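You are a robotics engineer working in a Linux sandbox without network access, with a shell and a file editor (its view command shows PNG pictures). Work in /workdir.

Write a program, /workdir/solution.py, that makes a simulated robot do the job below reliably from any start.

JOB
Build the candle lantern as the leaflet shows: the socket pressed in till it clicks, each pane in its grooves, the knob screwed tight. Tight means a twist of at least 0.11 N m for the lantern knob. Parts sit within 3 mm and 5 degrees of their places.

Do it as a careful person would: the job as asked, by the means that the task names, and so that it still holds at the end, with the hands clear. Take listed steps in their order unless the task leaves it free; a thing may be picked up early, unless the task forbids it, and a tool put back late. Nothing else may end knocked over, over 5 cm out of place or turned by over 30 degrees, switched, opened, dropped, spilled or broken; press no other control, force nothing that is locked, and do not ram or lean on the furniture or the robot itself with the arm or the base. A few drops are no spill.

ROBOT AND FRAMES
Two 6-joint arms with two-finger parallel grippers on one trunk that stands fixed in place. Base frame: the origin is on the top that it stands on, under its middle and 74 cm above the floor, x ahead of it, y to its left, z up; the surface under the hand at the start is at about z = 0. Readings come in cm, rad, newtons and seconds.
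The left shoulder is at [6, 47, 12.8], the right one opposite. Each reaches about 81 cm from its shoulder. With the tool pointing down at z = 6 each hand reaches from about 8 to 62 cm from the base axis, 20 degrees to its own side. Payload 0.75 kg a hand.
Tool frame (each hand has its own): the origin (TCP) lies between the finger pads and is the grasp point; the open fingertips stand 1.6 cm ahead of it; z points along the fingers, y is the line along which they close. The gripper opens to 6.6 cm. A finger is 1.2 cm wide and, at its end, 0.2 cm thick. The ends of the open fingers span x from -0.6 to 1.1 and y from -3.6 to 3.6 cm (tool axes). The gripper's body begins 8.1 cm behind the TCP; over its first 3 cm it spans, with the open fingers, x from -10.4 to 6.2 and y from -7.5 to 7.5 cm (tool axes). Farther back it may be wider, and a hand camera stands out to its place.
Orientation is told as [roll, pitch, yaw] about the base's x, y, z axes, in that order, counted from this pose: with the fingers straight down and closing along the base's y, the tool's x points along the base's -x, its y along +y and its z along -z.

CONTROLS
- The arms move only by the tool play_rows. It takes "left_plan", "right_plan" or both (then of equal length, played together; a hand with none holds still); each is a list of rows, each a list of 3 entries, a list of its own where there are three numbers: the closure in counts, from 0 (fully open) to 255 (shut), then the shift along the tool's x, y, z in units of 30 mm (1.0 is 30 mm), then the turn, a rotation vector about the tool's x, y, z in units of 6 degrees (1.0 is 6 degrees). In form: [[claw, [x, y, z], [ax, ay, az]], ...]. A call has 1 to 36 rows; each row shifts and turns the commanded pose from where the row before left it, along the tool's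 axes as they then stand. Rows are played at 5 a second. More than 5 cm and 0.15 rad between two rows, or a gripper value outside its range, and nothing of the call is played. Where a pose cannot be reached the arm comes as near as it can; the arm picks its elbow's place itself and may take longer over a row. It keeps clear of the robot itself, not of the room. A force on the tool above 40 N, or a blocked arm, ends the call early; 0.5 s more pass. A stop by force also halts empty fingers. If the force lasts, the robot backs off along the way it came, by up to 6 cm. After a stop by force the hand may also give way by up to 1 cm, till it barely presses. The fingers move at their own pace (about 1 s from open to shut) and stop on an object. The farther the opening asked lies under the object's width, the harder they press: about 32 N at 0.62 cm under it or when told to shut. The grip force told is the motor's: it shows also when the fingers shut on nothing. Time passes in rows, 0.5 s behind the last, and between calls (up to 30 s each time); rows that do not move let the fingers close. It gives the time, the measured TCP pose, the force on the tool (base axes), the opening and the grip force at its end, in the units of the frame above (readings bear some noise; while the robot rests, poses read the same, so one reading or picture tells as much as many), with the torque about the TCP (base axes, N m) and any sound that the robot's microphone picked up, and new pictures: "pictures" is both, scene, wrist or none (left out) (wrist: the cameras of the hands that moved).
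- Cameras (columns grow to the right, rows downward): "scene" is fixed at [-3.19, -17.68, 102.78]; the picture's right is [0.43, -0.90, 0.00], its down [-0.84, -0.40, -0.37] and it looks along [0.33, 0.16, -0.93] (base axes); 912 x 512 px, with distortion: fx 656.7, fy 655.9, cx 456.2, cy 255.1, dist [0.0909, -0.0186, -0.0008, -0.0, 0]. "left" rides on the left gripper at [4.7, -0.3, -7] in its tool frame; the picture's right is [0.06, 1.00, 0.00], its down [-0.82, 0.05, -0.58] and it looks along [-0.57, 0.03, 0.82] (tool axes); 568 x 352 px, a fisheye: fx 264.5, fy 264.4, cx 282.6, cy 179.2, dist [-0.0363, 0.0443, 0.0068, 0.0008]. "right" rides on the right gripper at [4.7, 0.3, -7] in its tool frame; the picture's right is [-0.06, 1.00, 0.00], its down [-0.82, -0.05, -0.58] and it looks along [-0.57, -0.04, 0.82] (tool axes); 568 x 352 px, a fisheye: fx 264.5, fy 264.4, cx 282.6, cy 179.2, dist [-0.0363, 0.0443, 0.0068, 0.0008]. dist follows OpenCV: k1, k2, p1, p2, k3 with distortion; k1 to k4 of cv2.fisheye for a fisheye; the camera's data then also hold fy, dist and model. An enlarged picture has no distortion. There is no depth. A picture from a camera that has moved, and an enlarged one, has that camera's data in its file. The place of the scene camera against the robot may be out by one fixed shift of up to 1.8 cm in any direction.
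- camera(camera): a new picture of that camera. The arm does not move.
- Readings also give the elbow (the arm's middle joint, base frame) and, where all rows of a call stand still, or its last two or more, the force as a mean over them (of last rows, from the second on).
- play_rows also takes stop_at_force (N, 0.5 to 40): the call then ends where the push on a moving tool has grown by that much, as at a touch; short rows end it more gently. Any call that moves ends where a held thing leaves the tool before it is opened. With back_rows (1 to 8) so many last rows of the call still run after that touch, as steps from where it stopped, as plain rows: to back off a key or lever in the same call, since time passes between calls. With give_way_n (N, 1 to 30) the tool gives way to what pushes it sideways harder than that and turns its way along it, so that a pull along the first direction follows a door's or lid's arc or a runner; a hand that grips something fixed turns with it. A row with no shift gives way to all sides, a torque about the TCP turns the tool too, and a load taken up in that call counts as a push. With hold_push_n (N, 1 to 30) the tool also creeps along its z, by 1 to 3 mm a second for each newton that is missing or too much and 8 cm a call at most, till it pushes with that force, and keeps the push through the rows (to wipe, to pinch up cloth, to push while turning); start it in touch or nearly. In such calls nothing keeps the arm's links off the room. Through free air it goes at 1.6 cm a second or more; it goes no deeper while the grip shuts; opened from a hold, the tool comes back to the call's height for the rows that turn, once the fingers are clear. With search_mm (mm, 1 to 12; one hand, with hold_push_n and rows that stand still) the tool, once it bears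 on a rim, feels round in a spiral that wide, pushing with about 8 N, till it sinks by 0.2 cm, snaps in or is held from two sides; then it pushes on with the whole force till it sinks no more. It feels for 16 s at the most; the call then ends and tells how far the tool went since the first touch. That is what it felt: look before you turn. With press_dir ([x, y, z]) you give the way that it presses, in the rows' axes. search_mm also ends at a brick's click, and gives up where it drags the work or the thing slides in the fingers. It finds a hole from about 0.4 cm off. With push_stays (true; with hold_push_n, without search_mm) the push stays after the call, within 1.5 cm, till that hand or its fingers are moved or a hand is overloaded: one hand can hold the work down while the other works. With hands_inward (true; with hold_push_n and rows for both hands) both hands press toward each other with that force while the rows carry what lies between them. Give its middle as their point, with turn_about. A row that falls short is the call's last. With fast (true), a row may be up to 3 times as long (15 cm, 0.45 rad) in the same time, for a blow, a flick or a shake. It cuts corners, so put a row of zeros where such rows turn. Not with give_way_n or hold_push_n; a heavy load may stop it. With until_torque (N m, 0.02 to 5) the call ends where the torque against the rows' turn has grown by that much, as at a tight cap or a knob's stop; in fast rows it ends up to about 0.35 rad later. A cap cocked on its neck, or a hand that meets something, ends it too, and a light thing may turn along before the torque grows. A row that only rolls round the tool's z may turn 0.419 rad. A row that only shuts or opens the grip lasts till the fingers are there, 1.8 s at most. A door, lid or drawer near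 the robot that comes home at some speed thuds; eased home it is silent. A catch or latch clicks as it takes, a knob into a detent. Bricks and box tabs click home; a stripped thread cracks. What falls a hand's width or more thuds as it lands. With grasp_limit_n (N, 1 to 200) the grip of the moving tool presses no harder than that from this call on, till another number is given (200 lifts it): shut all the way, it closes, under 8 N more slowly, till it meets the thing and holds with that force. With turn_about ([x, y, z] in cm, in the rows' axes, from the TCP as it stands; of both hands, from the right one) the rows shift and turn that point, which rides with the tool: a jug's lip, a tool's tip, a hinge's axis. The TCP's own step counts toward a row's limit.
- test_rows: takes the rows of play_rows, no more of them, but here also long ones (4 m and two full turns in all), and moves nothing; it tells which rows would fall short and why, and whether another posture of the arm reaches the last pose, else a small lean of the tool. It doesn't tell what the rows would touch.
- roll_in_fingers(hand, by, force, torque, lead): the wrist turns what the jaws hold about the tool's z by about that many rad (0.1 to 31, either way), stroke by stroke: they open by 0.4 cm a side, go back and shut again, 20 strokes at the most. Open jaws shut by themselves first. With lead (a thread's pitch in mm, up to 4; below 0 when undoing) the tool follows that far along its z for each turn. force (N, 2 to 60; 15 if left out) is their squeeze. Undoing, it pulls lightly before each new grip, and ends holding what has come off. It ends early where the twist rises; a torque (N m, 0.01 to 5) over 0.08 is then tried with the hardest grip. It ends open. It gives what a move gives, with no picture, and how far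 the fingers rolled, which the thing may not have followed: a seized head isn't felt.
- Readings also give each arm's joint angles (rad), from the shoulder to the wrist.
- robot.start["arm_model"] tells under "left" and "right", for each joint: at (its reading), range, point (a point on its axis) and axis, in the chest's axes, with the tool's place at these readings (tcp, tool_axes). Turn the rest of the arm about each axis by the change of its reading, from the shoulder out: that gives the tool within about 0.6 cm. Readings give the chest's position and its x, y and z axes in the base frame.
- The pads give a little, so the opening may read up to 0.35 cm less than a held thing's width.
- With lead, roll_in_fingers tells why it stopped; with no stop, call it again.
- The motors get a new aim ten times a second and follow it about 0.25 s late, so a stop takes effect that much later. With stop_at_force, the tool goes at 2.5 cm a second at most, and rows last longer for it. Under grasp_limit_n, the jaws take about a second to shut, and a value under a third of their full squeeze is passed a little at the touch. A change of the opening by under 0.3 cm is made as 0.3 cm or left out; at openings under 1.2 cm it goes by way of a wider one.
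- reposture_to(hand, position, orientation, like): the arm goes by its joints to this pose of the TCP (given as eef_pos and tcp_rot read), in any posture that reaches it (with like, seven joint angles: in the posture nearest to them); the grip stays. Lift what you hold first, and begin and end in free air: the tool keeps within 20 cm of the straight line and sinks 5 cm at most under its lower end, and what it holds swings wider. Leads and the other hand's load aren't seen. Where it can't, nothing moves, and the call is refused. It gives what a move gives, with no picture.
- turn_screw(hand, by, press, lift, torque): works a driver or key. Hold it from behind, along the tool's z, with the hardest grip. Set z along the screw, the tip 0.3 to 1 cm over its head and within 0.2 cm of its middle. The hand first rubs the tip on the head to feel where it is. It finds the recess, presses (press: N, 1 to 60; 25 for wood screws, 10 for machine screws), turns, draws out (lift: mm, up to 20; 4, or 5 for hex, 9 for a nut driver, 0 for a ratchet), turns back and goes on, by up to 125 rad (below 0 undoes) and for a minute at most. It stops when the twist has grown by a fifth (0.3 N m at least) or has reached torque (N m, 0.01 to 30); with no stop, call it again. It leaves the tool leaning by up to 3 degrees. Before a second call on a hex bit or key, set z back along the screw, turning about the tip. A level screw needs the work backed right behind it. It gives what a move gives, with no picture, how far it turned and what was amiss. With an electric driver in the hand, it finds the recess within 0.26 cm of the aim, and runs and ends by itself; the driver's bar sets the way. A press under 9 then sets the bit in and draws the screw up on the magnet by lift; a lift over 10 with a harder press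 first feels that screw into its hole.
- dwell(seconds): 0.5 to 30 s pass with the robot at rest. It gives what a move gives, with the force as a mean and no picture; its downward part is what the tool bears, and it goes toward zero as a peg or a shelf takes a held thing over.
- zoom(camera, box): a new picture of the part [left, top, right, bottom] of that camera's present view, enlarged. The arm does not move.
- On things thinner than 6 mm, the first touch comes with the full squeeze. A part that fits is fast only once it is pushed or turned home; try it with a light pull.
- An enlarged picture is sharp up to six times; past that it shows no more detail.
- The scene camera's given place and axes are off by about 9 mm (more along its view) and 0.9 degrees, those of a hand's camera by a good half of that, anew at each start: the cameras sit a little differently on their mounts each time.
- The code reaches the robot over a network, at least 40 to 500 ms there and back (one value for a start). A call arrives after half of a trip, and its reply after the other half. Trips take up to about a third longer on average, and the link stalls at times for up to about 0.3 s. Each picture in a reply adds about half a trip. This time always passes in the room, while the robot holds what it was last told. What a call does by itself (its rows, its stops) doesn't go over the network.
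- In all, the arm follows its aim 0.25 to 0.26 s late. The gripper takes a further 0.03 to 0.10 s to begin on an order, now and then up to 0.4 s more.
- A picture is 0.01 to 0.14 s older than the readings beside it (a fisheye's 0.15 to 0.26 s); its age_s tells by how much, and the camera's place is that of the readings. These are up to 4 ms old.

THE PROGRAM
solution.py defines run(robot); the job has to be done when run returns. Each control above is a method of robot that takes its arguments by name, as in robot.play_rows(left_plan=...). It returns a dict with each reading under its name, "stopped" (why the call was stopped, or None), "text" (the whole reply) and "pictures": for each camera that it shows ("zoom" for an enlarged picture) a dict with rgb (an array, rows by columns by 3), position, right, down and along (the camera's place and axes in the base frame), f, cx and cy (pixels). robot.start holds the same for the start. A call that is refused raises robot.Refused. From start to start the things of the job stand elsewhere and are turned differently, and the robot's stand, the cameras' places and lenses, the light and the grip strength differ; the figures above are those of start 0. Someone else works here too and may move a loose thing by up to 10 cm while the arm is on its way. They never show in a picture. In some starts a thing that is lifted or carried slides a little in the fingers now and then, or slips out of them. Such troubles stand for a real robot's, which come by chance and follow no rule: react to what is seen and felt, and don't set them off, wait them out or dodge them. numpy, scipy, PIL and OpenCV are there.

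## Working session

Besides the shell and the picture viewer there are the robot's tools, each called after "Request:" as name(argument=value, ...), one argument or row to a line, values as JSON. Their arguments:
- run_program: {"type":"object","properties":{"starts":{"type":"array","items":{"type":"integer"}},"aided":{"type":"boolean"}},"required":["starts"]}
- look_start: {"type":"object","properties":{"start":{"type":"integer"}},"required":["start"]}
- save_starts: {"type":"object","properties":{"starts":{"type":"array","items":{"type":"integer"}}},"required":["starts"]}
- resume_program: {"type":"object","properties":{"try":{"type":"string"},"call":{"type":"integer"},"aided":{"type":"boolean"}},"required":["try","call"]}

Start 0 reads:
time: 0.0
left_eef_pos: [38.29, 34.51, 27.42]
left_tcp_rot: [0.005, 0.014, -0.002]
left_wrist_force: [0.4, 0.2, 0.3]
left_torque: [-0.01, -0.02, 0.01]
left_finger_gap: 6.61
left_finger_force: 0.0
left_joint angles: [0.368, -0.023, 0.0, 1.443, 0.0, 1.737, 0.367]
left_elbow: [10.91, 45.12, 42.89]
right_eef_pos: [28.69, -3.51, 26.6]
right_tcp_rot: [-0.014, 0.009, 0.005]
right_wrist_force: [0.0, -1.1, -0.4]
right_torque: [0.03, -0.06, -0.04]
right_finger_gap: 6.61
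right_finger_force: 0.1
right_joint angles: [1.089, 0.618, 0.0, 0.515, 0.002, 2.026, 1.086]
right_elbow: [16.31, -27.31, 33.79]
chest position: [-0.02, -0.0, 12.79]
chest axes: [[1.0, 0.0, 0.0], [0.0, 1.0, 0.0], [0.0, 0.0, 1.0]]
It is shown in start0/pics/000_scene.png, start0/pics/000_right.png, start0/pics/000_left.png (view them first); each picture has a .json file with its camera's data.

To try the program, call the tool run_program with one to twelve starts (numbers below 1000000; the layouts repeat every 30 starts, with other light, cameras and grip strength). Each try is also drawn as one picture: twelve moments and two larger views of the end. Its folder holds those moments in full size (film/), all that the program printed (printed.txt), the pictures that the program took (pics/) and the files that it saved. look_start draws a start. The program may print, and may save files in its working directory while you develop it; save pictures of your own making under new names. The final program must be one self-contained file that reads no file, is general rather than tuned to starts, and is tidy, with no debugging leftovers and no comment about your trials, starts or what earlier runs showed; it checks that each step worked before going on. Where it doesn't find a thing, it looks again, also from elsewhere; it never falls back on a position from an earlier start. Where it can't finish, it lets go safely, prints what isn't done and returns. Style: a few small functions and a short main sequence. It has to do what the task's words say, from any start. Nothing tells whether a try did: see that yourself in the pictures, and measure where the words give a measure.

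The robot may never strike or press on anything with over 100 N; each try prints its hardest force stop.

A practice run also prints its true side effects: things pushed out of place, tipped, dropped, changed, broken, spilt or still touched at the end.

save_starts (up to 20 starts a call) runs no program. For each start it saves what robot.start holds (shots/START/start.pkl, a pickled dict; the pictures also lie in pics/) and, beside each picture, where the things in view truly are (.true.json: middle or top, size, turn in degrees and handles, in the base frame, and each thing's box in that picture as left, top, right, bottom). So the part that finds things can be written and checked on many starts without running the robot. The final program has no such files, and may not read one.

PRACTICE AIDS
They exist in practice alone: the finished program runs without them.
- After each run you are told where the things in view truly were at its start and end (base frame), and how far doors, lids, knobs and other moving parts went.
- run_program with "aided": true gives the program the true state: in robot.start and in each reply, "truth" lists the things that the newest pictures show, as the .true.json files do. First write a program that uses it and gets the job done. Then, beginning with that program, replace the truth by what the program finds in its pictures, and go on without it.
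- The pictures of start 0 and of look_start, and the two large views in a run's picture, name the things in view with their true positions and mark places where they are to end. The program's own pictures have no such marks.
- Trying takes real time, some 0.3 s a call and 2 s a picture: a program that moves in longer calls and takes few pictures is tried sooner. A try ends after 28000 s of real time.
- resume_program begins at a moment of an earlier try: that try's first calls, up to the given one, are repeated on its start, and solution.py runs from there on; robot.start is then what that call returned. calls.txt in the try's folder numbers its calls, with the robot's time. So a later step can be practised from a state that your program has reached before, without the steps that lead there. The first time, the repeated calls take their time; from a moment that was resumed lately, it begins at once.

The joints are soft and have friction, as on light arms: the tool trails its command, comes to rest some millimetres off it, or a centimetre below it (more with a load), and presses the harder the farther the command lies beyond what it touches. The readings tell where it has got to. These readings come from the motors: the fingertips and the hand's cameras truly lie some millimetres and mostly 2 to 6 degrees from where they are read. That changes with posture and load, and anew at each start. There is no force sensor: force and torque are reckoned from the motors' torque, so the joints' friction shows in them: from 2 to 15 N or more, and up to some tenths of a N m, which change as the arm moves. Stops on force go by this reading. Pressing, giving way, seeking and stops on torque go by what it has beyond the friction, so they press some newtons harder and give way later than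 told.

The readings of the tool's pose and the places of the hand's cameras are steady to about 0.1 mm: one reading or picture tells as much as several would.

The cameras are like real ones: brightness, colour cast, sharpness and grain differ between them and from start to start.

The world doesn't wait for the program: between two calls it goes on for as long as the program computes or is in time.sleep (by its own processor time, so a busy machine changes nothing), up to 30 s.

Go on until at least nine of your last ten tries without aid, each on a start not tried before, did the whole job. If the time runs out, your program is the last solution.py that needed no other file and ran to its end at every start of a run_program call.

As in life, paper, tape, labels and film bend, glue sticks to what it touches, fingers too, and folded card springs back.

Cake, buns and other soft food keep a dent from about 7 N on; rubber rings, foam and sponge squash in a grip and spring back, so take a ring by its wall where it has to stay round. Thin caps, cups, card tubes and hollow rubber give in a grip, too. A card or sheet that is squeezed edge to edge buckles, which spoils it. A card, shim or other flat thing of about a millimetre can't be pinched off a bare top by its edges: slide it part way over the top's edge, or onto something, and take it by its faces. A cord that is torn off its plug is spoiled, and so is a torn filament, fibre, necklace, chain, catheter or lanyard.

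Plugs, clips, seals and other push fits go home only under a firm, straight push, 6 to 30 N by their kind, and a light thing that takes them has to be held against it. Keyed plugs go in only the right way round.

```bash
cd /workdir; ls -laR . | head -50; nproc; free -g; python3 -c "import cv2, scipy, numpy; print(cv2.__version__, scipy.__version__, numpy.__version__)"; cat start0/pics/*.json
```

```text
.:
total 16
drwxr-xr-x  4 agent agent 4096 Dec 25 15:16 .
drwxr-xr-x 22 root  root  4096 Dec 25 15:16 ..
drwxr-xr-x  2 agent agent 4096 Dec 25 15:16 pics
drwxr-xr-x  3 agent agent 4096 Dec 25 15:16 start0

./pics:
total 8
drwxr-xr-x 2 agent agent 4096 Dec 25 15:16 .
drwxr-xr-x 4 agent agent 4096 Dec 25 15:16 ..

./start0:
total 12
drwxr-xr-x 3 agent agent 4096 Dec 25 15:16 .
drwxr-xr-x 4 agent agent 4096 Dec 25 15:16 ..
drwxr-xr-x 2 agent agent 4096 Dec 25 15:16 pics

./start0/pics:
total 1168
drwxr-xr-x 2 agent agent   4096 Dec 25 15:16 .
drwxr-xr-x 3 agent agent   4096 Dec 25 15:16 ..
-rw-r--r-- 1 agent agent    269 Jan  1  1970 000_left.json
-rw-r--r-- 1 agent agent 248530 Jan  1  1970 000_left.png
-rw-r--r-- 1 agent agent    271 Jan  1  1970 000_right.json
-rw-r--r-- 1 agent agent 275713 Jan  1  1970 000_right.png
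-rw-r--r-- 1 agent agent    272 Jan  1  1970 000_scene.json
-rw-r--r-- 1 agent agent 645055 Jan  1  1970 000_scene.png
2
               total        used        free      shared  buff/cache   available
Mem:               3           0           3           0           0           3
Swap:              0           0           0
4.12.0 1.16.1 2.3.5
{"position": [33.68, 34.03, 34.45], "right": [-0.0574, 0.9983, 0.0061], "down": [0.8245, 0.044, 0.564], "along": [0.5629, 0.0374, -0.8257], "f": 264.5, "cx": 282.6, "cy": 179.2, "fy": 264.4, "dist": [-0.0363, 0.0443, 0.0068, 0.0008], "model": "fisheye", "age_s": 0.226}{"position": [23.96, -3.09, 33.63], "right": [0.055, 0.9984, -0.0154], "down": [0.8214, -0.0365, 0.5692], "along": [0.5677, -0.0439, -0.822], "f": 264.5, "cx": 282.6, "cy": 179.2, "fy": 264.4, "dist": [-0.0363, 0.0443, 0.0068, 0.0008], "model": "fisheye", "age_s": 0.223}{"position": [-3.19, -17.68, 102.78], "right": [0.4339, -0.9009, 0.0], "down": [-0.8379, -0.4036, -0.3675], "along": [0.3311, 0.1595, -0.93], "f": 656.7, "cx": 456.2, "cy": 255.1, "fy": 655.9, "dist": [0.0909, -0.0186, -0.0008, -0.0, 0], "model": "radial", "age_s": 0.121}
```

View /workdir/start0/pics/000_scene.png

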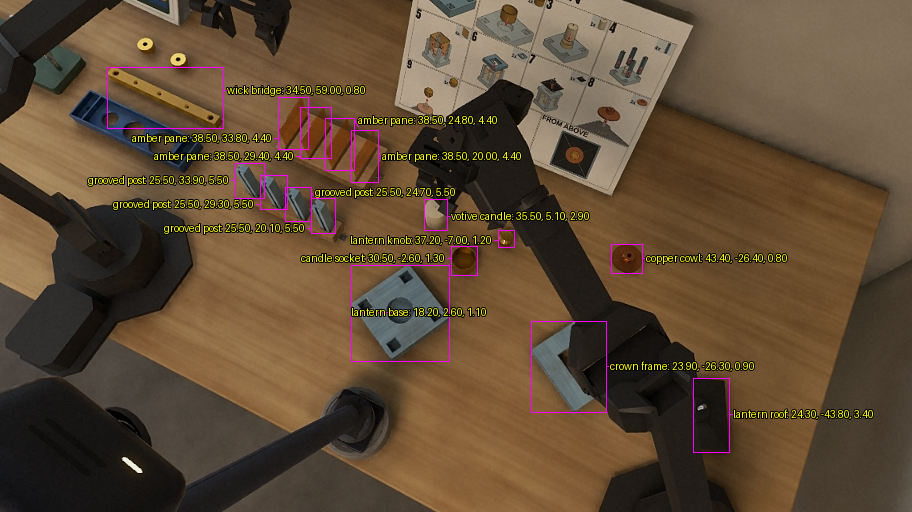

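View /workdir/start0/pics/000_right.png

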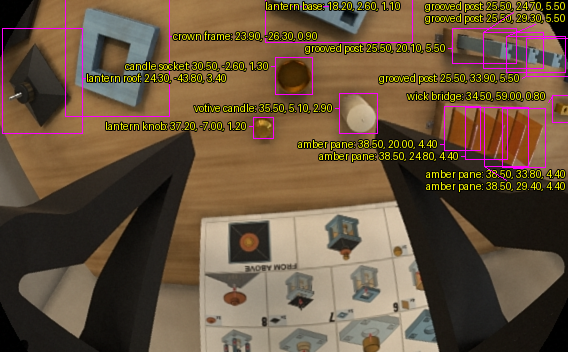

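View /workdir/start0/pics/000_left.png

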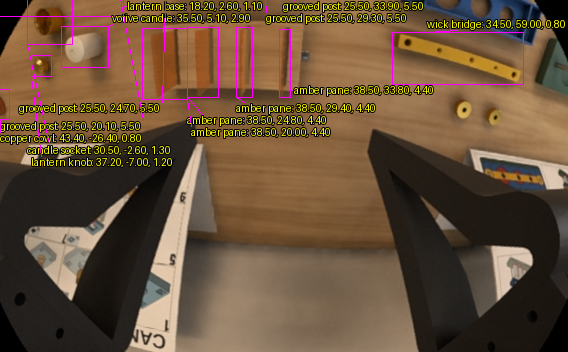

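Request:
save_starts(
  starts=[0,1,2,3,4,5,6,7,8,9,10,11,12,13,14,15,16,17,18,19],
)

```text
shots/0: start.pkl, pics/000_scene.true.json, pics/000_right.true.json, pics/000_left.true.json
shots/1: start.pkl, pics/000_scene.true.json, pics/000_right.true.json, pics/000_left.true.json
shots/2: start.pkl, pics/000_scene.true.json, pics/000_right.true.json, pics/000_left.true.json
shots/3: start.pkl, pics/000_scene.true.json, pics/000_right.true.json, pics/000_left.true.json
shots/4: start.pkl, pics/000_scene.true.json, pics/000_right.true.json, pics/000_left.true.json
shots/5: start.pkl, pics/000_scene.true.json, pics/000_right.true.json, pics/000_left.true.json
shots/6: start.pkl, pics/000_scene.true.json, pics/000_right.true.json, pics/000_left.true.json
shots/7: start.pkl, pics/000_scene.true.json, pics/000_right.true.json, pics/000_left.true.json
shots/8: start.pkl, pics/000_scene.true.json, pics/000_right.true.json, pics/000_left.true.json
shots/9: start.pkl, pics/000_scene.true.json, pics/000_right.true.json, pics/000_left.true.json
shots/10: start.pkl, pics/000_scene.true.json, pics/000_right.true.json, pics/000_left.true.json
shots/11: start.pkl, pics/000_scene.true.json, pics/000_right.true.json, pics/000_left.true.json
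shots/12: start.pkl, pics/000_scene.true.json, pics/000_right.true.json, pics/000_left.true.json
shots/13: start.pkl, pics/000_scene.true.json, pics/000_right.true.json, pics/000_left.true.json
shots/14: start.pkl, pics/000_scene.true.json, pics/000_right.true.json, pics/000_left.true.json
shots/15: start.pkl, pics/000_scene.true.json, pics/000_right.true.json, pics/000_left.true.json
shots/16: start.pkl, pics/000_scene.true.json, pics/000_right.true.json, pics/000_left.true.json
shots/17: start.pkl, pics/000_scene.true.json, pics/000_right.true.json, pics/000_left.true.json
shots/18: start.pkl, pics/000_scene.true.json, pics/000_right.true.json, pics/000_left.true.json
shots/19: start.pkl, pics/000_scene.true.json, pics/000_right.true.json, pics/000_left.true.json
```

Request:
look_start(
  start=1,
)

```text
time: 0.0
left_eef_pos: [28.83, 0.94, 21.37]
left_tcp_rot: [0.016, 0.007, -0.007]
left_wrist_force: [-0.3, -0.7, 0.3]
left_torque: [0.02, 0.0, 0.0]
left_finger_gap: 6.6
left_finger_force: 0.1
left_joint angles: [1.11, 0.651, 0.0, 0.639, 0.0, 1.869, 1.103]
left_elbow: [16.21, 26.49, 32.99]
right_eef_pos: [30.63, -28.52, 32.2]
right_tcp_rot: [-0.007, 0.01, 0.0]
right_wrist_force: [0.4, -0.3, 0.8]
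right_torque: [0.01, -0.02, 0.01]
right_finger_gap: 6.6
right_finger_force: 0.0
right_joint angles: [0.644, -0.117, 0.0, 1.389, 0.0, 1.883, 0.642]
right_elbow: [7.91, -45.62, 43.29]
chest position: [0.0, 0.01, 12.81]
chest axes: [[1.0, 0.0, 0.0], [0.0, 1.0, 0.0], [0.0, 0.0, 1.0]]
pictures: runs/002_start1/pics/000_scene.png, runs/002_start1/pics/000_right.png, runs/002_start1/pics/000_left.png
```

```bash
cd /workdir; cat shots/0/pics/000_scene.true.json; echo; ls shots/0/pics; python3 -c "
import pickle,pprint
s=pickle.load(open('shots/0/start.pkl','rb'))
for k,v in s.items():
    if k=='pictures':
        for c,p in v.items(): print(c,{a:(b if a!='rgb' else b.shape) for a,b in p.items()})
    else: print(k); pprint.pprint(v,width=200)
"
```

```text
{"time_s": 0.0, "things": [{"name": "lantern base", "centre": [18.2, 2.6, 1.1], "size": [11.2, 11.2, 2.2], "yaw": 154.0, "tilt": 0, "foot_top_z": [0.0, 2.2], "box": [351, 265, 449, 361]}, {"name": "votive candle", "centre": [35.5, 5.1, 2.9], "size": [3.6, 3.6, 5.7], "yaw": -1.0, "tilt": 0, "foot_top_z": [0.0, 5.7], "box": [424, 199, 447, 230]}, {"name": "grooved post", "centre": [25.5, 33.9, 5.5], "size": [1.6, 1.6, 10.0], "yaw": 90.0, "tilt": 0, "foot_top_z": [0.5, 10.5], "box": [235, 163, 264, 198]}, {"name": "amber pane", "centre": [38.5, 33.8, 4.4], "size": [7.1, 0.3, 7.8], "yaw": 0.0, "tilt": 2, "foot_top_z": [0.5, 8.3], "box": [278, 97, 308, 149]}, {"name": "grooved post", "centre": [25.5, 29.3, 5.5], "size": [1.6, 1.6, 10.0], "yaw": 90.0, "tilt": 0, "foot_top_z": [0.5, 10.5], "box": [260, 175, 287, 209]}, {"name": "amber pane", "centre": [38.5, 29.4, 4.4], "size": [7.1, 0.3, 7.8], "yaw": 0.0, "tilt": 2, "foot_top_z": [0.5, 8.3], "box": [300, 107, 331, 158]}, {"name": "grooved post", "centre": [25.5, 24.7, 5.5], "size":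 [1.6, 1.6, 10.0], "yaw": 90.0, "tilt": 0, "foot_top_z": [0.5, 10.5], "box": [285, 187, 311, 221]}, {"name": "amber pane", "centre": [38.5, 24.8, 4.4], "size": [7.1, 0.3, 7.8], "yaw": 0.0, "tilt": 2, "foot_top_z": [0.5, 8.3], "box": [325, 118, 354, 170]}, {"name": "grooved post", "centre": [25.5, 20.1, 5.5], "size": [1.6, 1.6, 10.0], "yaw": 90.0, "tilt": 0, "foot_top_z": [0.5, 10.5], "box": [311, 198, 335, 233]}, {"name": "amber pane", "centre": [38.5, 20.0, 4.4], "size": [7.1, 0.3, 7.8], "yaw": 0.0, "tilt": 2, "foot_top_z": [0.5, 8.3], "box": [351, 130, 378, 182]}, {"name": "crown frame", "centre": [23.9, -26.3, 0.9], "size": [11.2, 11.2, 1.8], "yaw": 60.0, "tilt": 0, "foot_top_z": [0.0, 1.8], "box": [531, 321, 606, 412]}, {"name": "lantern roof", "centre": [24.3, -43.8, 3.4], "size": [10.4, 10.4, 6.8], "yaw": -69.0, "tilt": 0, "foot_top_z": [0.0, 6.8], "box": [693, 378, 729, 452]}, {"name": "copper cowl", "centre": [43.4, -26.4, 0.8], "size": [5.0, 5.0, 1.6], "yaw": -65.0, "tilt": 0, "foot_top_z": [0.0, 1.6], "box": [611, 244, 642, 273]}, {"name": "candle socket", "centre": [30.5, -2.6, 1.3], "size": [4.2, 4.2, 2.6], "yaw": 53.0, "tilt": 0, "foot_top_z": [0.0, 2.6], "box": [451, 246, 477, 275]}, {"name": "lantern knob", "centre": [37.2, -7.0, 1.2], "size": [2.6, 2.6, 2.3], "yaw": 24.0, "tilt": 0, "foot_top_z": [0.0, 2.3], "box": [498, 230, 514, 247]}, {"name": "wick bridge", "centre": [34.5, 59.0, 0.8], "size": [22.2, 1.8, 1.6], "yaw": -90.0, "tilt": 0, "foot_top_z": [0.0, 1.6], "box": [107, 67, 223, 128]}]}
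000_left.json
000_left.png
000_left.true.json
000_right.json
000_right.png
000_right.true.json
000_scene.json
000_scene.png
000_scene.true.json
stopped
None
text
('time: 0.0\n'
 'left_eef_pos: [38.29, 34.51, 27.42]\n'
 'left_tcp_rot: [0.005, 0.014, -0.002]\n'
 'left_wrist_force: [0.4, 0.2, 0.3]\n'
 'left_torque: [-0.01, -0.02, 0.01]\n'
 'left_finger_gap: 6.61\n'
 'left_finger_force: 0.0\n'
 'left_joint angles: [0.368, -0.023, 0.0, 1.443, 0.0, 1.737, 0.367]\n'
 'left_elbow: [10.91, 45.12, 42.89]\n'
 'right_eef_pos: [28.69, -3.51, 26.6]\n'
 'right_tcp_rot: [-0.014, 0.009, 0.005]\n'
 'right_wrist_force: [0.0, -1.1, -0.4]\n'
 'right_torque: [0.03, -0.06, -0.04]\n'
 'right_finger_gap: 6.61\n'
 'right_finger_force: 0.1\n'
 'right_joint angles: [1.089, 0.618, 0.0, 0.515, 0.002, 2.026, 1.086]\n'
 'right_elbow: [16.31, -27.31, 33.79]\n'
 'chest position: [-0.02, -0.0, 12.79]\n'
 'chest axes: [[1.0, 0.0, 0.0], [0.0, 1.0, 0.0], [0.0, 0.0, 1.0]]')
time
0.0
left_eef_pos
[38.29, 34.51, 27.42]
left_tcp_rot
[0.005, 0.014, -0.002]
left_wrist_force
[0.4, 0.2, 0.3]
left_torque
[-0.01, -0.02, 0.01]
left_finger_gap
6.61
left_finger_force
0.0
left_joint angles
[0.368, -0.023, 0.0, 1.443, 0.0, 1.737, 0.367]
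left_elbow
[10.91, 45.12, 42.89]
right_eef_pos
[28.69, -3.51, 26.6]
right_tcp_rot
[-0.014, 0.009, 0.005]
right_wrist_force
[0.0, -1.1, -0.4]
right_torque
[0.03, -0.06, -0.04]
right_finger_gap
6.61
right_finger_force
0.1
right_joint angles
[1.089, 0.618, 0.0, 0.515, 0.002, 2.026, 1.086]
right_elbow
[16.31, -27.31, 33.79]
chest position
[-0.02, -0.0, 12.79]
chest axes
[[1.0, 0.0, 0.0], [0.0, 1.0, 0.0], [0.0, 0.0, 1.0]]
scene {'position': array([ -3.19, -17.68, 102.78]), 'right': array([ 0.4339, -0.9009,  0.    ]), 'down': array([-0.8379, -0.4036, -0.3675]), 'along': array([ 0.3311,  0.1595, -0.93  ]), 'f': 656.7, 'cx': 456.2, 'cy': 255.1, 'fy': 655.9, 'dist': array([ 0.0909, -0.0186, -0.0008, -0.    ,  0.    ]), 'model': 'radial', 'age_s': 0.121, 'rgb': (512, 912, 3)}
right {'position': array([23.96, -3.09, 33.63]), 'right': array([ 0.055 ,  0.9984, -0.0154]), 'down': array([ 0.8214, -0.0365,  0.5692]), 'along': array([ 0.5677, -0.0439, -0.822 ]), 'f': 264.5, 'cx': 282.6, 'cy': 179.2, 'fy': 264.4, 'dist': array([-0.0363,  0.0443,  0.0068,  0.0008]), 'model': 'fisheye', 'age_s': 0.223, 'rgb': (352, 568, 3)}
left {'position': array([33.68, 34.03, 34.45]), 'right': array([-0.0574,  0.9983,  0.0061]), 'down': array([0.8245, 0.044 , 0.564 ]), 'along': array([ 0.5629,  0.0374, -0.8257]), 'f': 264.5, 'cx': 282.6, 'cy': 179.2, 'fy': 264.4, 'dist': array([-0.0363,  0.0443,  0.0068,  0.0008]), 'model': 'fisheye', 'age_s': 0.226, 'rgb': (352, 568, 3)}
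arm_model
{'left': {'at': [0.36914, -0.02286, 0.0, 1.44374, 0.00017, 1.73643, 0.36617],
          'axis': [[0.0, 0.0, -1.0], [0.3607, 0.9327, 0.0], [0.0, 0.0, 0.0], [0.3607, 0.9327, 0.0], [-0.9222, 0.3567, -0.1493], [0.3608, 0.9327, -0.0001], [0.0147, -0.0056, 0.9999]],
          'point': [[6.0, 47.0, -4.8], [6.0, 47.0, 0.0], [6.0, 47.0, 0.0], [10.91, 45.1, 30.13], [29.36, 37.97, 33.12], [38.58, 34.4, 34.61], [38.43, 34.46, 24.14]],
          'range': [[-3.05433, 3.05433], [-1.81514, 1.22173], [0.0, 0.0], [0.03491, 3.10669], [-3.05433, 3.05433], [-1.8326, 2.19911], [-3.05433, 3.05433]],
          'slides': [False, False, False, False, False, False, False],
          'tcp': [38.29, 34.51, 14.64],
          'tool_axes': [[-0.9999, 0.0021, 0.0139], [0.0022, 1.0, 0.0055], [-0.0139, 0.0056, -0.9999]]},
 'right': {'at': [1.08978, 0.61715, 0.0, 0.51505, 0.0014, 2.0265, 1.08472],
           'axis': [[0.0, 0.0, 1.0], [-0.8865, 0.4627, 0.0], [0.0, 0.0, 0.0], [-0.8865, 0.4627, 0.0], [0.4189, 0.8026, 0.4247], [-0.8868, 0.4622, 0.0013], [-0.009, -0.0146, -0.9999]],
           'point': [[6.0, -47.0, -4.8], [6.0, -47.0, 0.0], [6.0, -47.0, 0.0], [16.28, -27.3, 21.02], [24.66, -11.25, 29.52], [28.85, -3.23, 33.76], [28.76, -3.38, 23.29]],
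           'range': [[-3.05433, 3.05433], [-1.81514, 1.22173], [0.0, 0.0], [0.03491, 3.10669], [-3.05433, 3.05433], [-1.8326, 2.19911], [-3.05433, 3.05433]],
           'slides': [False, False, False, False, False, False, False],
           'tcp': [28.68, -3.52, 13.79],
           'tool_axes': [[-1.0, -0.0047, 0.0083], [-0.0048, 0.9999, -0.0145], [-0.0082, -0.0146, -0.9999]]}}
```

View /workdir/runs/002_start1/pics/000_scene.png

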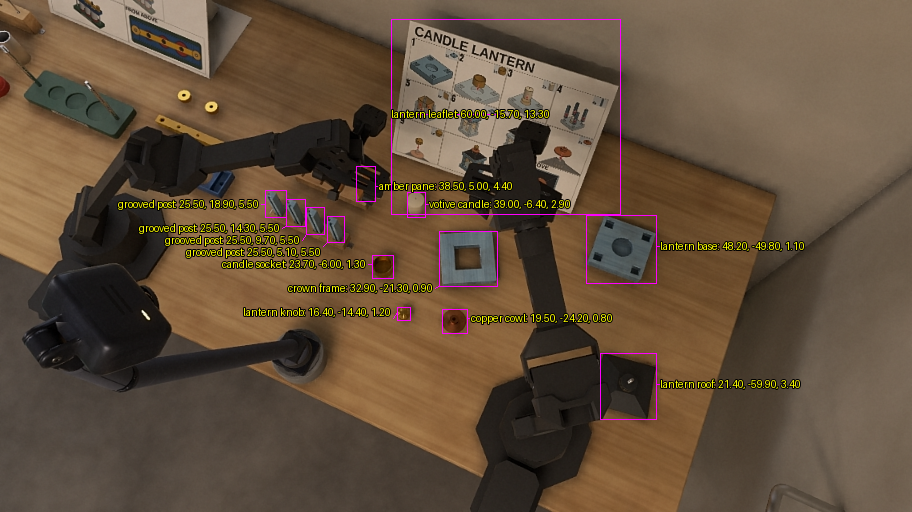

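Request:
save_starts(
  starts=[20,21,22,23,24,25,26,27,28,29],
)

```text
shots/20: start.pkl, pics/000_scene.true.json, pics/000_right.true.json, pics/000_left.true.json
shots/21: start.pkl, pics/000_scene.true.json, pics/000_right.true.json, pics/000_left.true.json
shots/22: start.pkl, pics/000_scene.true.json, pics/000_right.true.json, pics/000_left.true.json
shots/23: start.pkl, pics/000_scene.true.json, pics/000_right.true.json, pics/000_left.true.json
shots/24: start.pkl, pics/000_scene.true.json, pics/000_right.true.json, pics/000_left.true.json
shots/25: start.pkl, pics/000_scene.true.json, pics/000_right.true.json, pics/000_left.true.json
shots/26: start.pkl, pics/000_scene.true.json, pics/000_right.true.json, pics/000_left.true.json
shots/27: start.pkl, pics/000_scene.true.json, pics/000_right.true.json, pics/000_left.true.json
shots/28: start.pkl, pics/000_scene.true.json, pics/000_right.true.json, pics/000_left.true.json
shots/29: start.pkl, pics/000_scene.true.json, pics/000_right.true.json, pics/000_left.true.json
```

```bash
cd /workdir; mkdir -p tmp; cat > tmp/lay.py <<'E'
import json,pickle,numpy as np,cv2
for s in range(30):
    th={}
    for c in ['scene','left','right']:
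        for t in json.load(open(f'shots/{s}/pics/000_{c}.true.json'))['things']:
            th[(t['name'],tuple(t['centre']))]=t
    st=pickle.load(open(f'shots/{s}/start.pkl','rb'))
    print('---',s,st['left_eef_pos'],st['right_eef_pos'],st['pictures']['scene']['position'], st['arm_model']['left']['point'][0], st['chest position'])
    names=sorted(set(k[0] for k in th))
    for n in names:
        l=[t for k,t in th.items() if k[0]==n]
        print('   ',n,l[0]['size'],[(t['centre'][0],t['centre'][1],t['yaw']) for t in l])
for g in range(5):
    ims=[pickle.load(open(f'shots/{s}/start.pkl','rb'))['pictures']['scene']['rgb'].copy() for s in range(g*6,g*6+6)]
    for i,im in enumerate(ims): cv2.putText(im,str(g*6+i),(10,40),0,1.3,(255,255,0),2)
    m=np.vstack([np.hstack(ims[i:i+2]) for i in (0,2,4)])
    cv2.imwrite(f'tmp/m{g}.png',m[...,::-1])
E
python3 tmp/lay.py | head -150
```

```text
--- 0 [38.29, 34.51, 27.42] [28.69, -3.51, 26.6] [ -3.19 -17.68 102.78] [6.0, 47.0, -4.8] [-0.02, -0.0, 12.79]
    amber pane [7.1, 0.3, 7.8] [(38.5, 33.8, 0.0), (38.5, 29.4, 0.0), (38.5, 24.8, 0.0), (38.5, 20.0, 0.0)]
    candle socket [4.2, 4.2, 2.6] [(30.5, -2.6, 53.0)]
    copper cowl [5.0, 5.0, 1.6] [(43.4, -26.4, -65.0)]
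    crown frame [11.2, 11.2, 1.8] [(23.9, -26.3, 60.0)]
    grooved post [1.6, 1.6, 10.0] [(25.5, 33.9, 90.0), (25.5, 29.3, 90.0), (25.5, 24.7, 90.0), (25.5, 20.1, 90.0)]
    lantern base [11.2, 11.2, 2.2] [(18.2, 2.6, 154.0)]
    lantern knob [2.6, 2.6, 2.3] [(37.2, -7.0, 24.0)]
    lantern roof [10.4, 10.4, 6.8] [(24.3, -43.8, -69.0)]
    votive candle [3.6, 3.6, 5.7] [(35.5, 5.1, -1.0)]
    wick bridge [22.2, 1.8, 1.6] [(34.5, 59.0, -90.0)]
--- 1 [28.83, 0.94, 21.37] [30.63, -28.52, 32.2] [-14.3  -37.6  132.71] [6.0, 47.0, -4.8] [0.0, 0.01, 12.81]
    amber pane [7.1, 0.3, 7.8] [(38.5, 18.8, 0.0), (38.5, 14.4, 0.0), (38.5, 9.8, 0.0), (38.5, 5.0, 0.0)]
    candle socket [4.2, 4.2, 2.6] [(23.7, -6.0, -11.0)]
    copper cowl [5.0, 5.0, 1.6] [(19.5, -24.2, -115.0)]
    crown frame [11.2, 11.2, 1.8] [(32.9, -21.3, -152.0)]
    grooved post [1.6, 1.6, 10.0] [(25.5, 18.9, 90.0), (25.5, 14.3, 90.0), (25.5, 9.7, 90.0), (25.5, 5.1, 90.0)]
    lantern base [11.2, 11.2, 2.2] [(48.2, -49.8, -88.0)]
    lantern knob [2.6, 2.6, 2.3] [(16.4, -14.4, 37.0)]
    lantern leaflet [42.0, 19.3, 26.5] [(60.0, -15.7, -86.0)]
    lantern roof [10.4, 10.4, 6.8] [(21.4, -59.9, 9.0)]
    votive candle [3.6, 3.6, 5.7] [(39.0, -6.4, 11.0)]
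--- 2 [32.1, 26.81, 27.06] [34.74, -6.18, 21.38] [-25.53  -8.89 137.79] [6.0, 47.0, -4.8] [-0.0, 0.01, 12.81]
    amber pane [7.1, 0.3, 7.8] [(33.5, 28.8, 0.0), (33.5, 24.4, 0.0), (33.5, 19.8, 0.0), (33.5, 15.0, 0.0)]
    candle socket [4.2, 4.2, 2.6] [(21.2, 9.3, 129.0)]
    copper cowl [5.0, 5.0, 1.6] [(30.0, 1.3, -170.0)]
    crown frame [11.2, 11.2, 1.8] [(26.3, -31.1, 89.0)]
    grooved post [1.6, 1.6, 10.0] [(20.5, 28.9, 90.0), (20.5, 24.3, 90.0), (20.5, 19.7, 90.0), (20.5, 15.1, 90.0)]
    lantern base [11.2, 11.2, 2.2] [(13.4, -10.7, -26.0)]
    lantern knob [2.6, 2.6, 2.3] [(31.5, -11.3, -145.0)]
    lantern leaflet [42.0, 19.3, 26.5] [(50.9, -8.5, -93.0)]
    lantern roof [10.4, 10.4, 6.8] [(24.2, -52.2, 75.0)]
    votive candle [3.6, 3.6, 5.7] [(14.3, 15.8, 174.0)]
--- 3 [30.68, 17.63, 28.15] [34.54, -7.16, 21.38] [  2.17 -10.48 103.73] [6.0, 47.0, -4.8] [0.01, -0.0, 12.78]
    amber pane [7.1, 0.3, 7.8] [(33.5, 33.8, 0.0), (33.5, 29.4, 0.0), (33.5, 24.8, 0.0), (33.5, 20.0, 0.0)]
    candle socket [4.2, 4.2, 2.6] [(24.0, 4.3, -17.0)]
    copper cowl [5.0, 5.0, 1.6] [(33.5, -28.5, 96.0)]
    crown frame [11.2, 11.2, 1.8] [(11.5, -14.1, -41.0)]
    grooved post [1.6, 1.6, 10.0] [(20.5, 33.9, 90.0), (20.5, 29.3, 90.0), (20.5, 24.7, 90.0), (20.5, 20.1, 90.0)]
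    lantern base [11.2, 11.2, 2.2] [(30.7, -12.0, 115.0)]
    lantern knob [2.6, 2.6, 2.3] [(9.3, -32.8, 13.0)]
    lantern leaflet [42.0, 19.3, 26.5] [(55.3, -6.4, -90.0)]
    lantern roof [10.4, 10.4, 6.8] [(24.4, -38.7, -85.0)]
    votive candle [3.6, 3.6, 5.7] [(33.2, 38.6, -40.0)]
--- 4 [32.82, 12.85, 21.48] [30.99, -16.94, 28.38] [-9.92 -8.59 99.  ] [6.0, 47.0, -4.8] [0.0, 0.01, 12.81]
    amber pane [7.1, 0.3, 7.8] [(33.5, 18.8, 0.0), (33.5, 14.4, 0.0), (33.5, 9.8, 0.0), (33.5, 5.0, 0.0)]
    candle socket [4.2, 4.2, 2.6] [(41.7, 8.0, -90.0)]
    copper cowl [5.0, 5.0, 1.6] [(39.5, -21.3, -54.0)]
    crown frame [11.2, 11.2, 1.8] [(-0.7, -27.3, 57.0)]
    grooved post [1.6, 1.6, 10.0] [(20.5, 18.9, 90.0), (20.5, 14.3, 90.0), (20.5, 9.7, 90.0), (20.5, 5.1, 90.0)]
    lantern base [11.2, 11.2, 2.2] [(22.2, -14.4, 99.0)]
    lantern knob [2.6, 2.6, 2.3] [(34.2, -34.0, 46.0)]
    lantern leaflet [42.0, 19.3, 26.5] [(56.2, -18.8, -85.0)]
    lantern roof [10.4, 10.4, 6.8] [(27.7, -54.4, -14.0)]
    votive candle [3.6, 3.6, 5.7] [(34.4, -3.2, 43.0)]
--- 5 [32.14, 14.72, 26.18] [34.09, -9.27, 23.89] [-47.99 138.87  65.67] [6.0, 47.0, -4.8] [-0.01, 0.01, 12.79]
    amber pane [7.1, 0.3, 7.8] [(38.5, 28.8, 0.0), (38.5, 24.4, 0.0), (38.5, 19.8, 0.0), (38.5, 15.0, 0.0)]
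    candle socket [4.2, 4.2, 2.6] [(41.2, -2.3, -170.0)]
    copper cowl [5.0, 5.0, 1.6] [(37.0, -16.7, 6.0)]
    crown frame [11.2, 11.2, 1.8] [(33.8, -37.8, 157.0)]
    grooved post [1.6, 1.6, 10.0] [(25.5, 28.9, 90.0), (25.5, 24.3, 90.0), (25.5, 19.7, 90.0), (25.5, 15.1, 90.0)]
    lantern base [11.2, 11.2, 2.2] [(18.6, -13.2, -173.0)]
    lantern knob [2.6, 2.6, 2.3] [(21.3, -26.8, 92.0)]
    lantern leaflet [42.0, 19.3, 26.5] [(57.5, 0.4, -89.0)]
    lantern roof [10.4, 10.4, 6.8] [(58.5, -35.0, 93.0)]
    votive candle [3.6, 3.6, 5.7] [(27.8, 34.6, 137.0)]
--- 6 [35.25, 22.4, 24.37] [28.86, -2.27, 25.55] [ -5.81  -9.16 103.8 ] [6.0, 47.0, -4.8] [-0.0, 0.01, 12.79]
    amber pane [7.1, 0.3, 7.8] [(33.5, 28.8, 0.0), (33.5, 24.4, 0.0), (33.5, 19.8, 0.0), (33.5, 15.0, 0.0)]
    candle socket [4.2, 4.2, 2.6] [(21.7, -13.4, -38.0)]
    copper cowl [5.0, 5.0, 1.6] [(21.5, -2.3, 29.0)]
    crown frame [11.2, 11.2, 1.8] [(21.2, -31.5, -102.0)]
    grooved post [1.6, 1.6, 10.0] [(20.5, 28.9, 90.0), (20.5, 24.3, 90.0), (20.5, 19.7, 90.0), (20.5, 15.1, 90.0)]
    lantern base [11.2, 11.2, 2.2] [(34.8, -6.7, -54.0)]
    lantern knob [2.6, 2.6, 2.3] [(38.8, -32.8, -135.0)]
    lantern leaflet [42.0, 19.3, 26.5] [(54.6, -10.6, -92.0)]
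    lantern roof [10.4, 10.4, 6.8] [(28.0, -50.0, -52.0)]
    votive candle [3.6, 3.6, 5.7] [(11.0, -9.4, -94.0)]
--- 7 [28.76, 1.6, 21.37] [39.71, -37.25, 24.25] [-10.6  -32.1  101.77] [6.0, 47.0, -4.8] [-0.01, -0.02, 12.8]
    amber pane [7.1, 0.3, 7.8] [(38.5, 13.8, 0.0), (38.5, 9.4, 0.0), (38.5, 4.8, 0.0), (38.5, 0.0, 0.0)]
    candle socket [4.2, 4.2, 2.6] [(14.6, 14.8, 97.0)]
    copper cowl [5.0, 5.0, 1.6] [(31.9, -19.4, 154.0)]
    crown frame [11.2, 11.2, 1.8] [(22.5, -39.7, 31.0)]
    grooved post [1.6, 1.6, 10.0] [(25.5, 13.9, 90.0), (25.5, 9.3, 90.0), (25.5, 4.7, 90.0), (25.5, 0.1, 90.0)]
    lantern base [11.2, 11.2, 2.2] [(15.8, -21.0, -107.0)]
    lantern knob [2.6, 2.6, 2.3] [(55.4, -52.0, 21.0)]
    lantern leaflet [42.0, 19.3, 26.5] [(61.0, -19.5, -86.0)]
    lantern roof [10.4, 10.4, 6.8] [(39.4, -53.7, 19.0)]
    votive candle [3.6, 3.6, 5.7] [(29.6, -5.2, 155.0)]
--- 8 [34.45, 7.41, 21.42] [28.99, -20.26, 31.4] [-12.61 -26.67 135.71] [6.0, 47.0, -4.8] [0.01, 0.0, 12.81]
    amber pane [7.1, 0.3, 7.8] [(33.5, 18.8, 0.0), (33.5, 14.4, 0.0), (33.5, 9.8, 0.0), (33.5, 5.0, 0.0)]
    candle socket [4.2, 4.2, 2.6] [(13.1, -16.7, -62.0)]
    copper cowl [5.0, 5.0, 1.6] [(37.0, -49.2, 107.0)]
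    crown frame [11.2, 11.2, 1.8] [(25.1, -32.1, 174.0)]
    grooved post [1.6, 1.6, 10.0] [(20.5, 18.9, 90.0), (20.5, 14.3, 90.0), (20.5, 9.7, 90.0), (20.5, 5.1, 90.0)]
    lantern base [11.2, 11.2, 2.2] [(30.3, -16.0, 107.0)]
    lantern knob [2.6, 2.6, 2.3] [(11.0, -23.0, 7.0)]
    lantern leaflet [42.0, 19.3, 26.5] [(56.1, -25.7, -89.0)]
    lantern roof [10.4, 10.4, 6.8] [(21.5, -57.0, 122.0)]
    votive candle [3.6, 3.6, 5.7] [(26.2, -3.4, 102.0)]
--- 9 [30.76, 17.36, 24.32] [32.38, -13.96, 26.87] [-17.08 -35.02 139.6 ] [6.0, 47.0, -4.8] [0.0, -0.0, 12.81]
    amber pane [7.1, 0.3, 7.8] [(33.5, 23.8, 0.0), (33.5, 19.4, 0.0), (33.5, 14.8, 0.0), (33.5, 10.0, 0.0)]
    candle socket [4.2, 4.2, 2.6] [(13.5, 33.3, -38.0)]
    copper cowl [5.0, 5.0, 1.6] [(35.4, -35.3, 80.0)]
    crown frame [11.2, 11.2, 1.8] [(34.9, -5.2, -123.0)]
    grooved post [1.6, 1.6, 10.0] [(20.5, 23.9, 90.0), (20.5, 19.3, 90.0), (20.5, 14.7, 90.0), (20.5, 10.1, 90.0)]
    lantern base [11.2, 11.2, 2.2] [(17.4, -5.7, -42.0)]
    lantern knob [2.6, 2.6, 2.3] [(45.5, -49.1, 49.0)]
    lantern leaflet [42.0, 19.3, 26.5] [(55.4, -10.9, -91.0)]
    lantern roof [10.4, 10.4, 6.8] [(24.8, -47.9, -37.0)]
    votive candle [3.6, 3.6, 5.7] [(14.6, 16.9, 108.0)]
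--- 10 [30.85, 34.93, 30.1] [28.78, -1.43, 21.4] [ -9.56 -42.51 128.39] [6.0, 47.0, -4.8] [0.01, 0.0, 12.79]
    amber pane [7.1, 0.3, 7.8] [(33.5, 33.8, 0.0), (33.5, 29.4, 0.0), (33.5, 24.8, 0.0), (33.5, 20.0, 0.0)]
    candle socket [4.2, 4.2, 2.6] [(4.6, 21.8, -157.0)]
    copper cowl [5.0, 5.0, 1.6] [(37.7, -15.6, 9.0)]
    crown frame [11.2, 11.2, 1.8] [(24.1, -24.0, -56.0)]
    grooved post [1.6, 1.6, 10.0] [(20.5, 33.9, 90.0), (20.5, 29.3, 90.0), (20.5, 24.7, 90.0), (20.5, 20.1, 90.0)]
    lantern base [11.2, 11.2, 2.2] [(21.5, 0.2, -114.0)]
    lantern knob [2.6, 2.6, 2.3] [(45.4, -29.8, 114.0)]
    lantern leaflet [42.0, 19.3, 26.5] [(55.0, -1.0, -90.0)]
    lantern roof [10.4, 10.4, 6.8] [(26.6, -39.3, 172.0)]
    votive candle [3.6, 3.6, 5.7] [(28.5, 15.0, 144.0)]
--- 11 [39.79, 32.1, 21.55] [28.81, -1.79, 21.38] [-45.84  51.16  40.98] [6.0, 47.0, -4.8] [-0.01, -0.0, 12.8]
    amber pane [7.1, 0.3, 7.8] [(33.5, 38.8, 0.0), (33.5, 34.4, 0.0), (33.5, 29.8, 0.0), (33.5, 25.0, 0.0)]
    candle socket [4.2, 4.2, 2.6] [(27.1, 13.0, -44.0)]
    copper cowl [5.0, 5.0, 1.6] [(32.5, -36.3, -6.0)]
    crown frame [11.2, 11.2, 1.8] [(25.9, -20.0, -4.0)]
    grooved post [1.6, 1.6, 10.0] [(20.5, 38.9, 90.0), (20.5, 34.3, 90.0), (20.5, 29.7, 90.0), (20.5, 25.1, 90.0)]
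    lantern base [11.2, 11.2, 2.2] [(20.0, 0.3, -169.0)]
    lantern knob [2.6, 2.6, 2.3] [(38.2, -15.8, -109.0)]
    lantern leaflet [42.0, 19.3, 26.5] [(55.0, -7.3, -82.0)]
    lantern roof [10.4, 10.4, 6.8] [(6.5, -30.4, 165.0)]
    votive candle [3.6, 3.6, 5.7] [(10.4, 25.6, -3.0)]
--- 12 [35.29, 22.27, 21.48] [28.57, -4.04, 23.38] [-13.73  24.59 131.28] [6.0, 47.0, -4.8] [-0.01, 0.01, 12.81]
    amber pane [7.1, 0.3, 7.8] [(33.5, 28.8, 0.0), (33.5, 24.4, 0.0), (33.5, 19.8, 0.0), (33.5, 15.0, 0.0)]
    candle socket [4.2, 4.2, 2.6] [(23.0, -18.1, -12.0)]
    copper cowl [5.0, 5.0, 1.6] [(30.8, -23.3, 5.0)]
    crown frame [11.2, 11.2, 1.8] [(9.3, -20.2, 115.0)]
    grooved post [1.6, 1.6, 10.0] [(20.5, 28.9, 90.0), (20.5, 24.3, 90.0), (20.5, 19.7, 90.0), (20.5, 15.1, 90.0)]
    lantern base [11.2, 11.2, 2.2] [(27.3, -4.8, -102.0)]
    lantern knob [2.6, 2.6, 2.3] [(38.6, -9.5, -89.0)]
    lantern leaflet [42.0, 19.3, 26.5] [(53.3, -14.5, -93.0)]
    lantern roof [10.4, 10.4, 6.8] [(31.7, -42.4, 125.0)]
    votive candle [3.6, 3.6, 5.7] [(-1.2, 24.4, 35.0)]
--- 13 [27.78, 21.94, 32.91] [39.55, -46.96, 20.3] [-25.63   8.64 134.35] [6.0, 47.0, -4.8] [-0.0, -0.01, 12.81]
    amber pane [7.1, 0.3, 7.8] [(33.5, 33.8, 0.0), (33.5, 29.4, 0.0), (33.5, 24.8, 0.0), (33.5, 20.0, 0.0)]
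    candle socket [4.2, 4.2, 2.6] [(25.6, 13.6, -158.0)]
    copper cowl [5.0, 5.0, 1.6] [(37.9, -20.0, 178.0)]
    crown frame [11.2, 11.2, 1.8] [(21.2, -18.4, 4.0)]
    grooved post [1.6, 1.6, 10.0] [(20.5, 33.9, 90.0), (20.5, 29.3, 90.0), (20.5, 24.7, 90.0), (20.5, 20.1, 90.0)]
    lantern base [11.2, 11.2, 2.2] [(26.0, -0.5, 172.0)]
```

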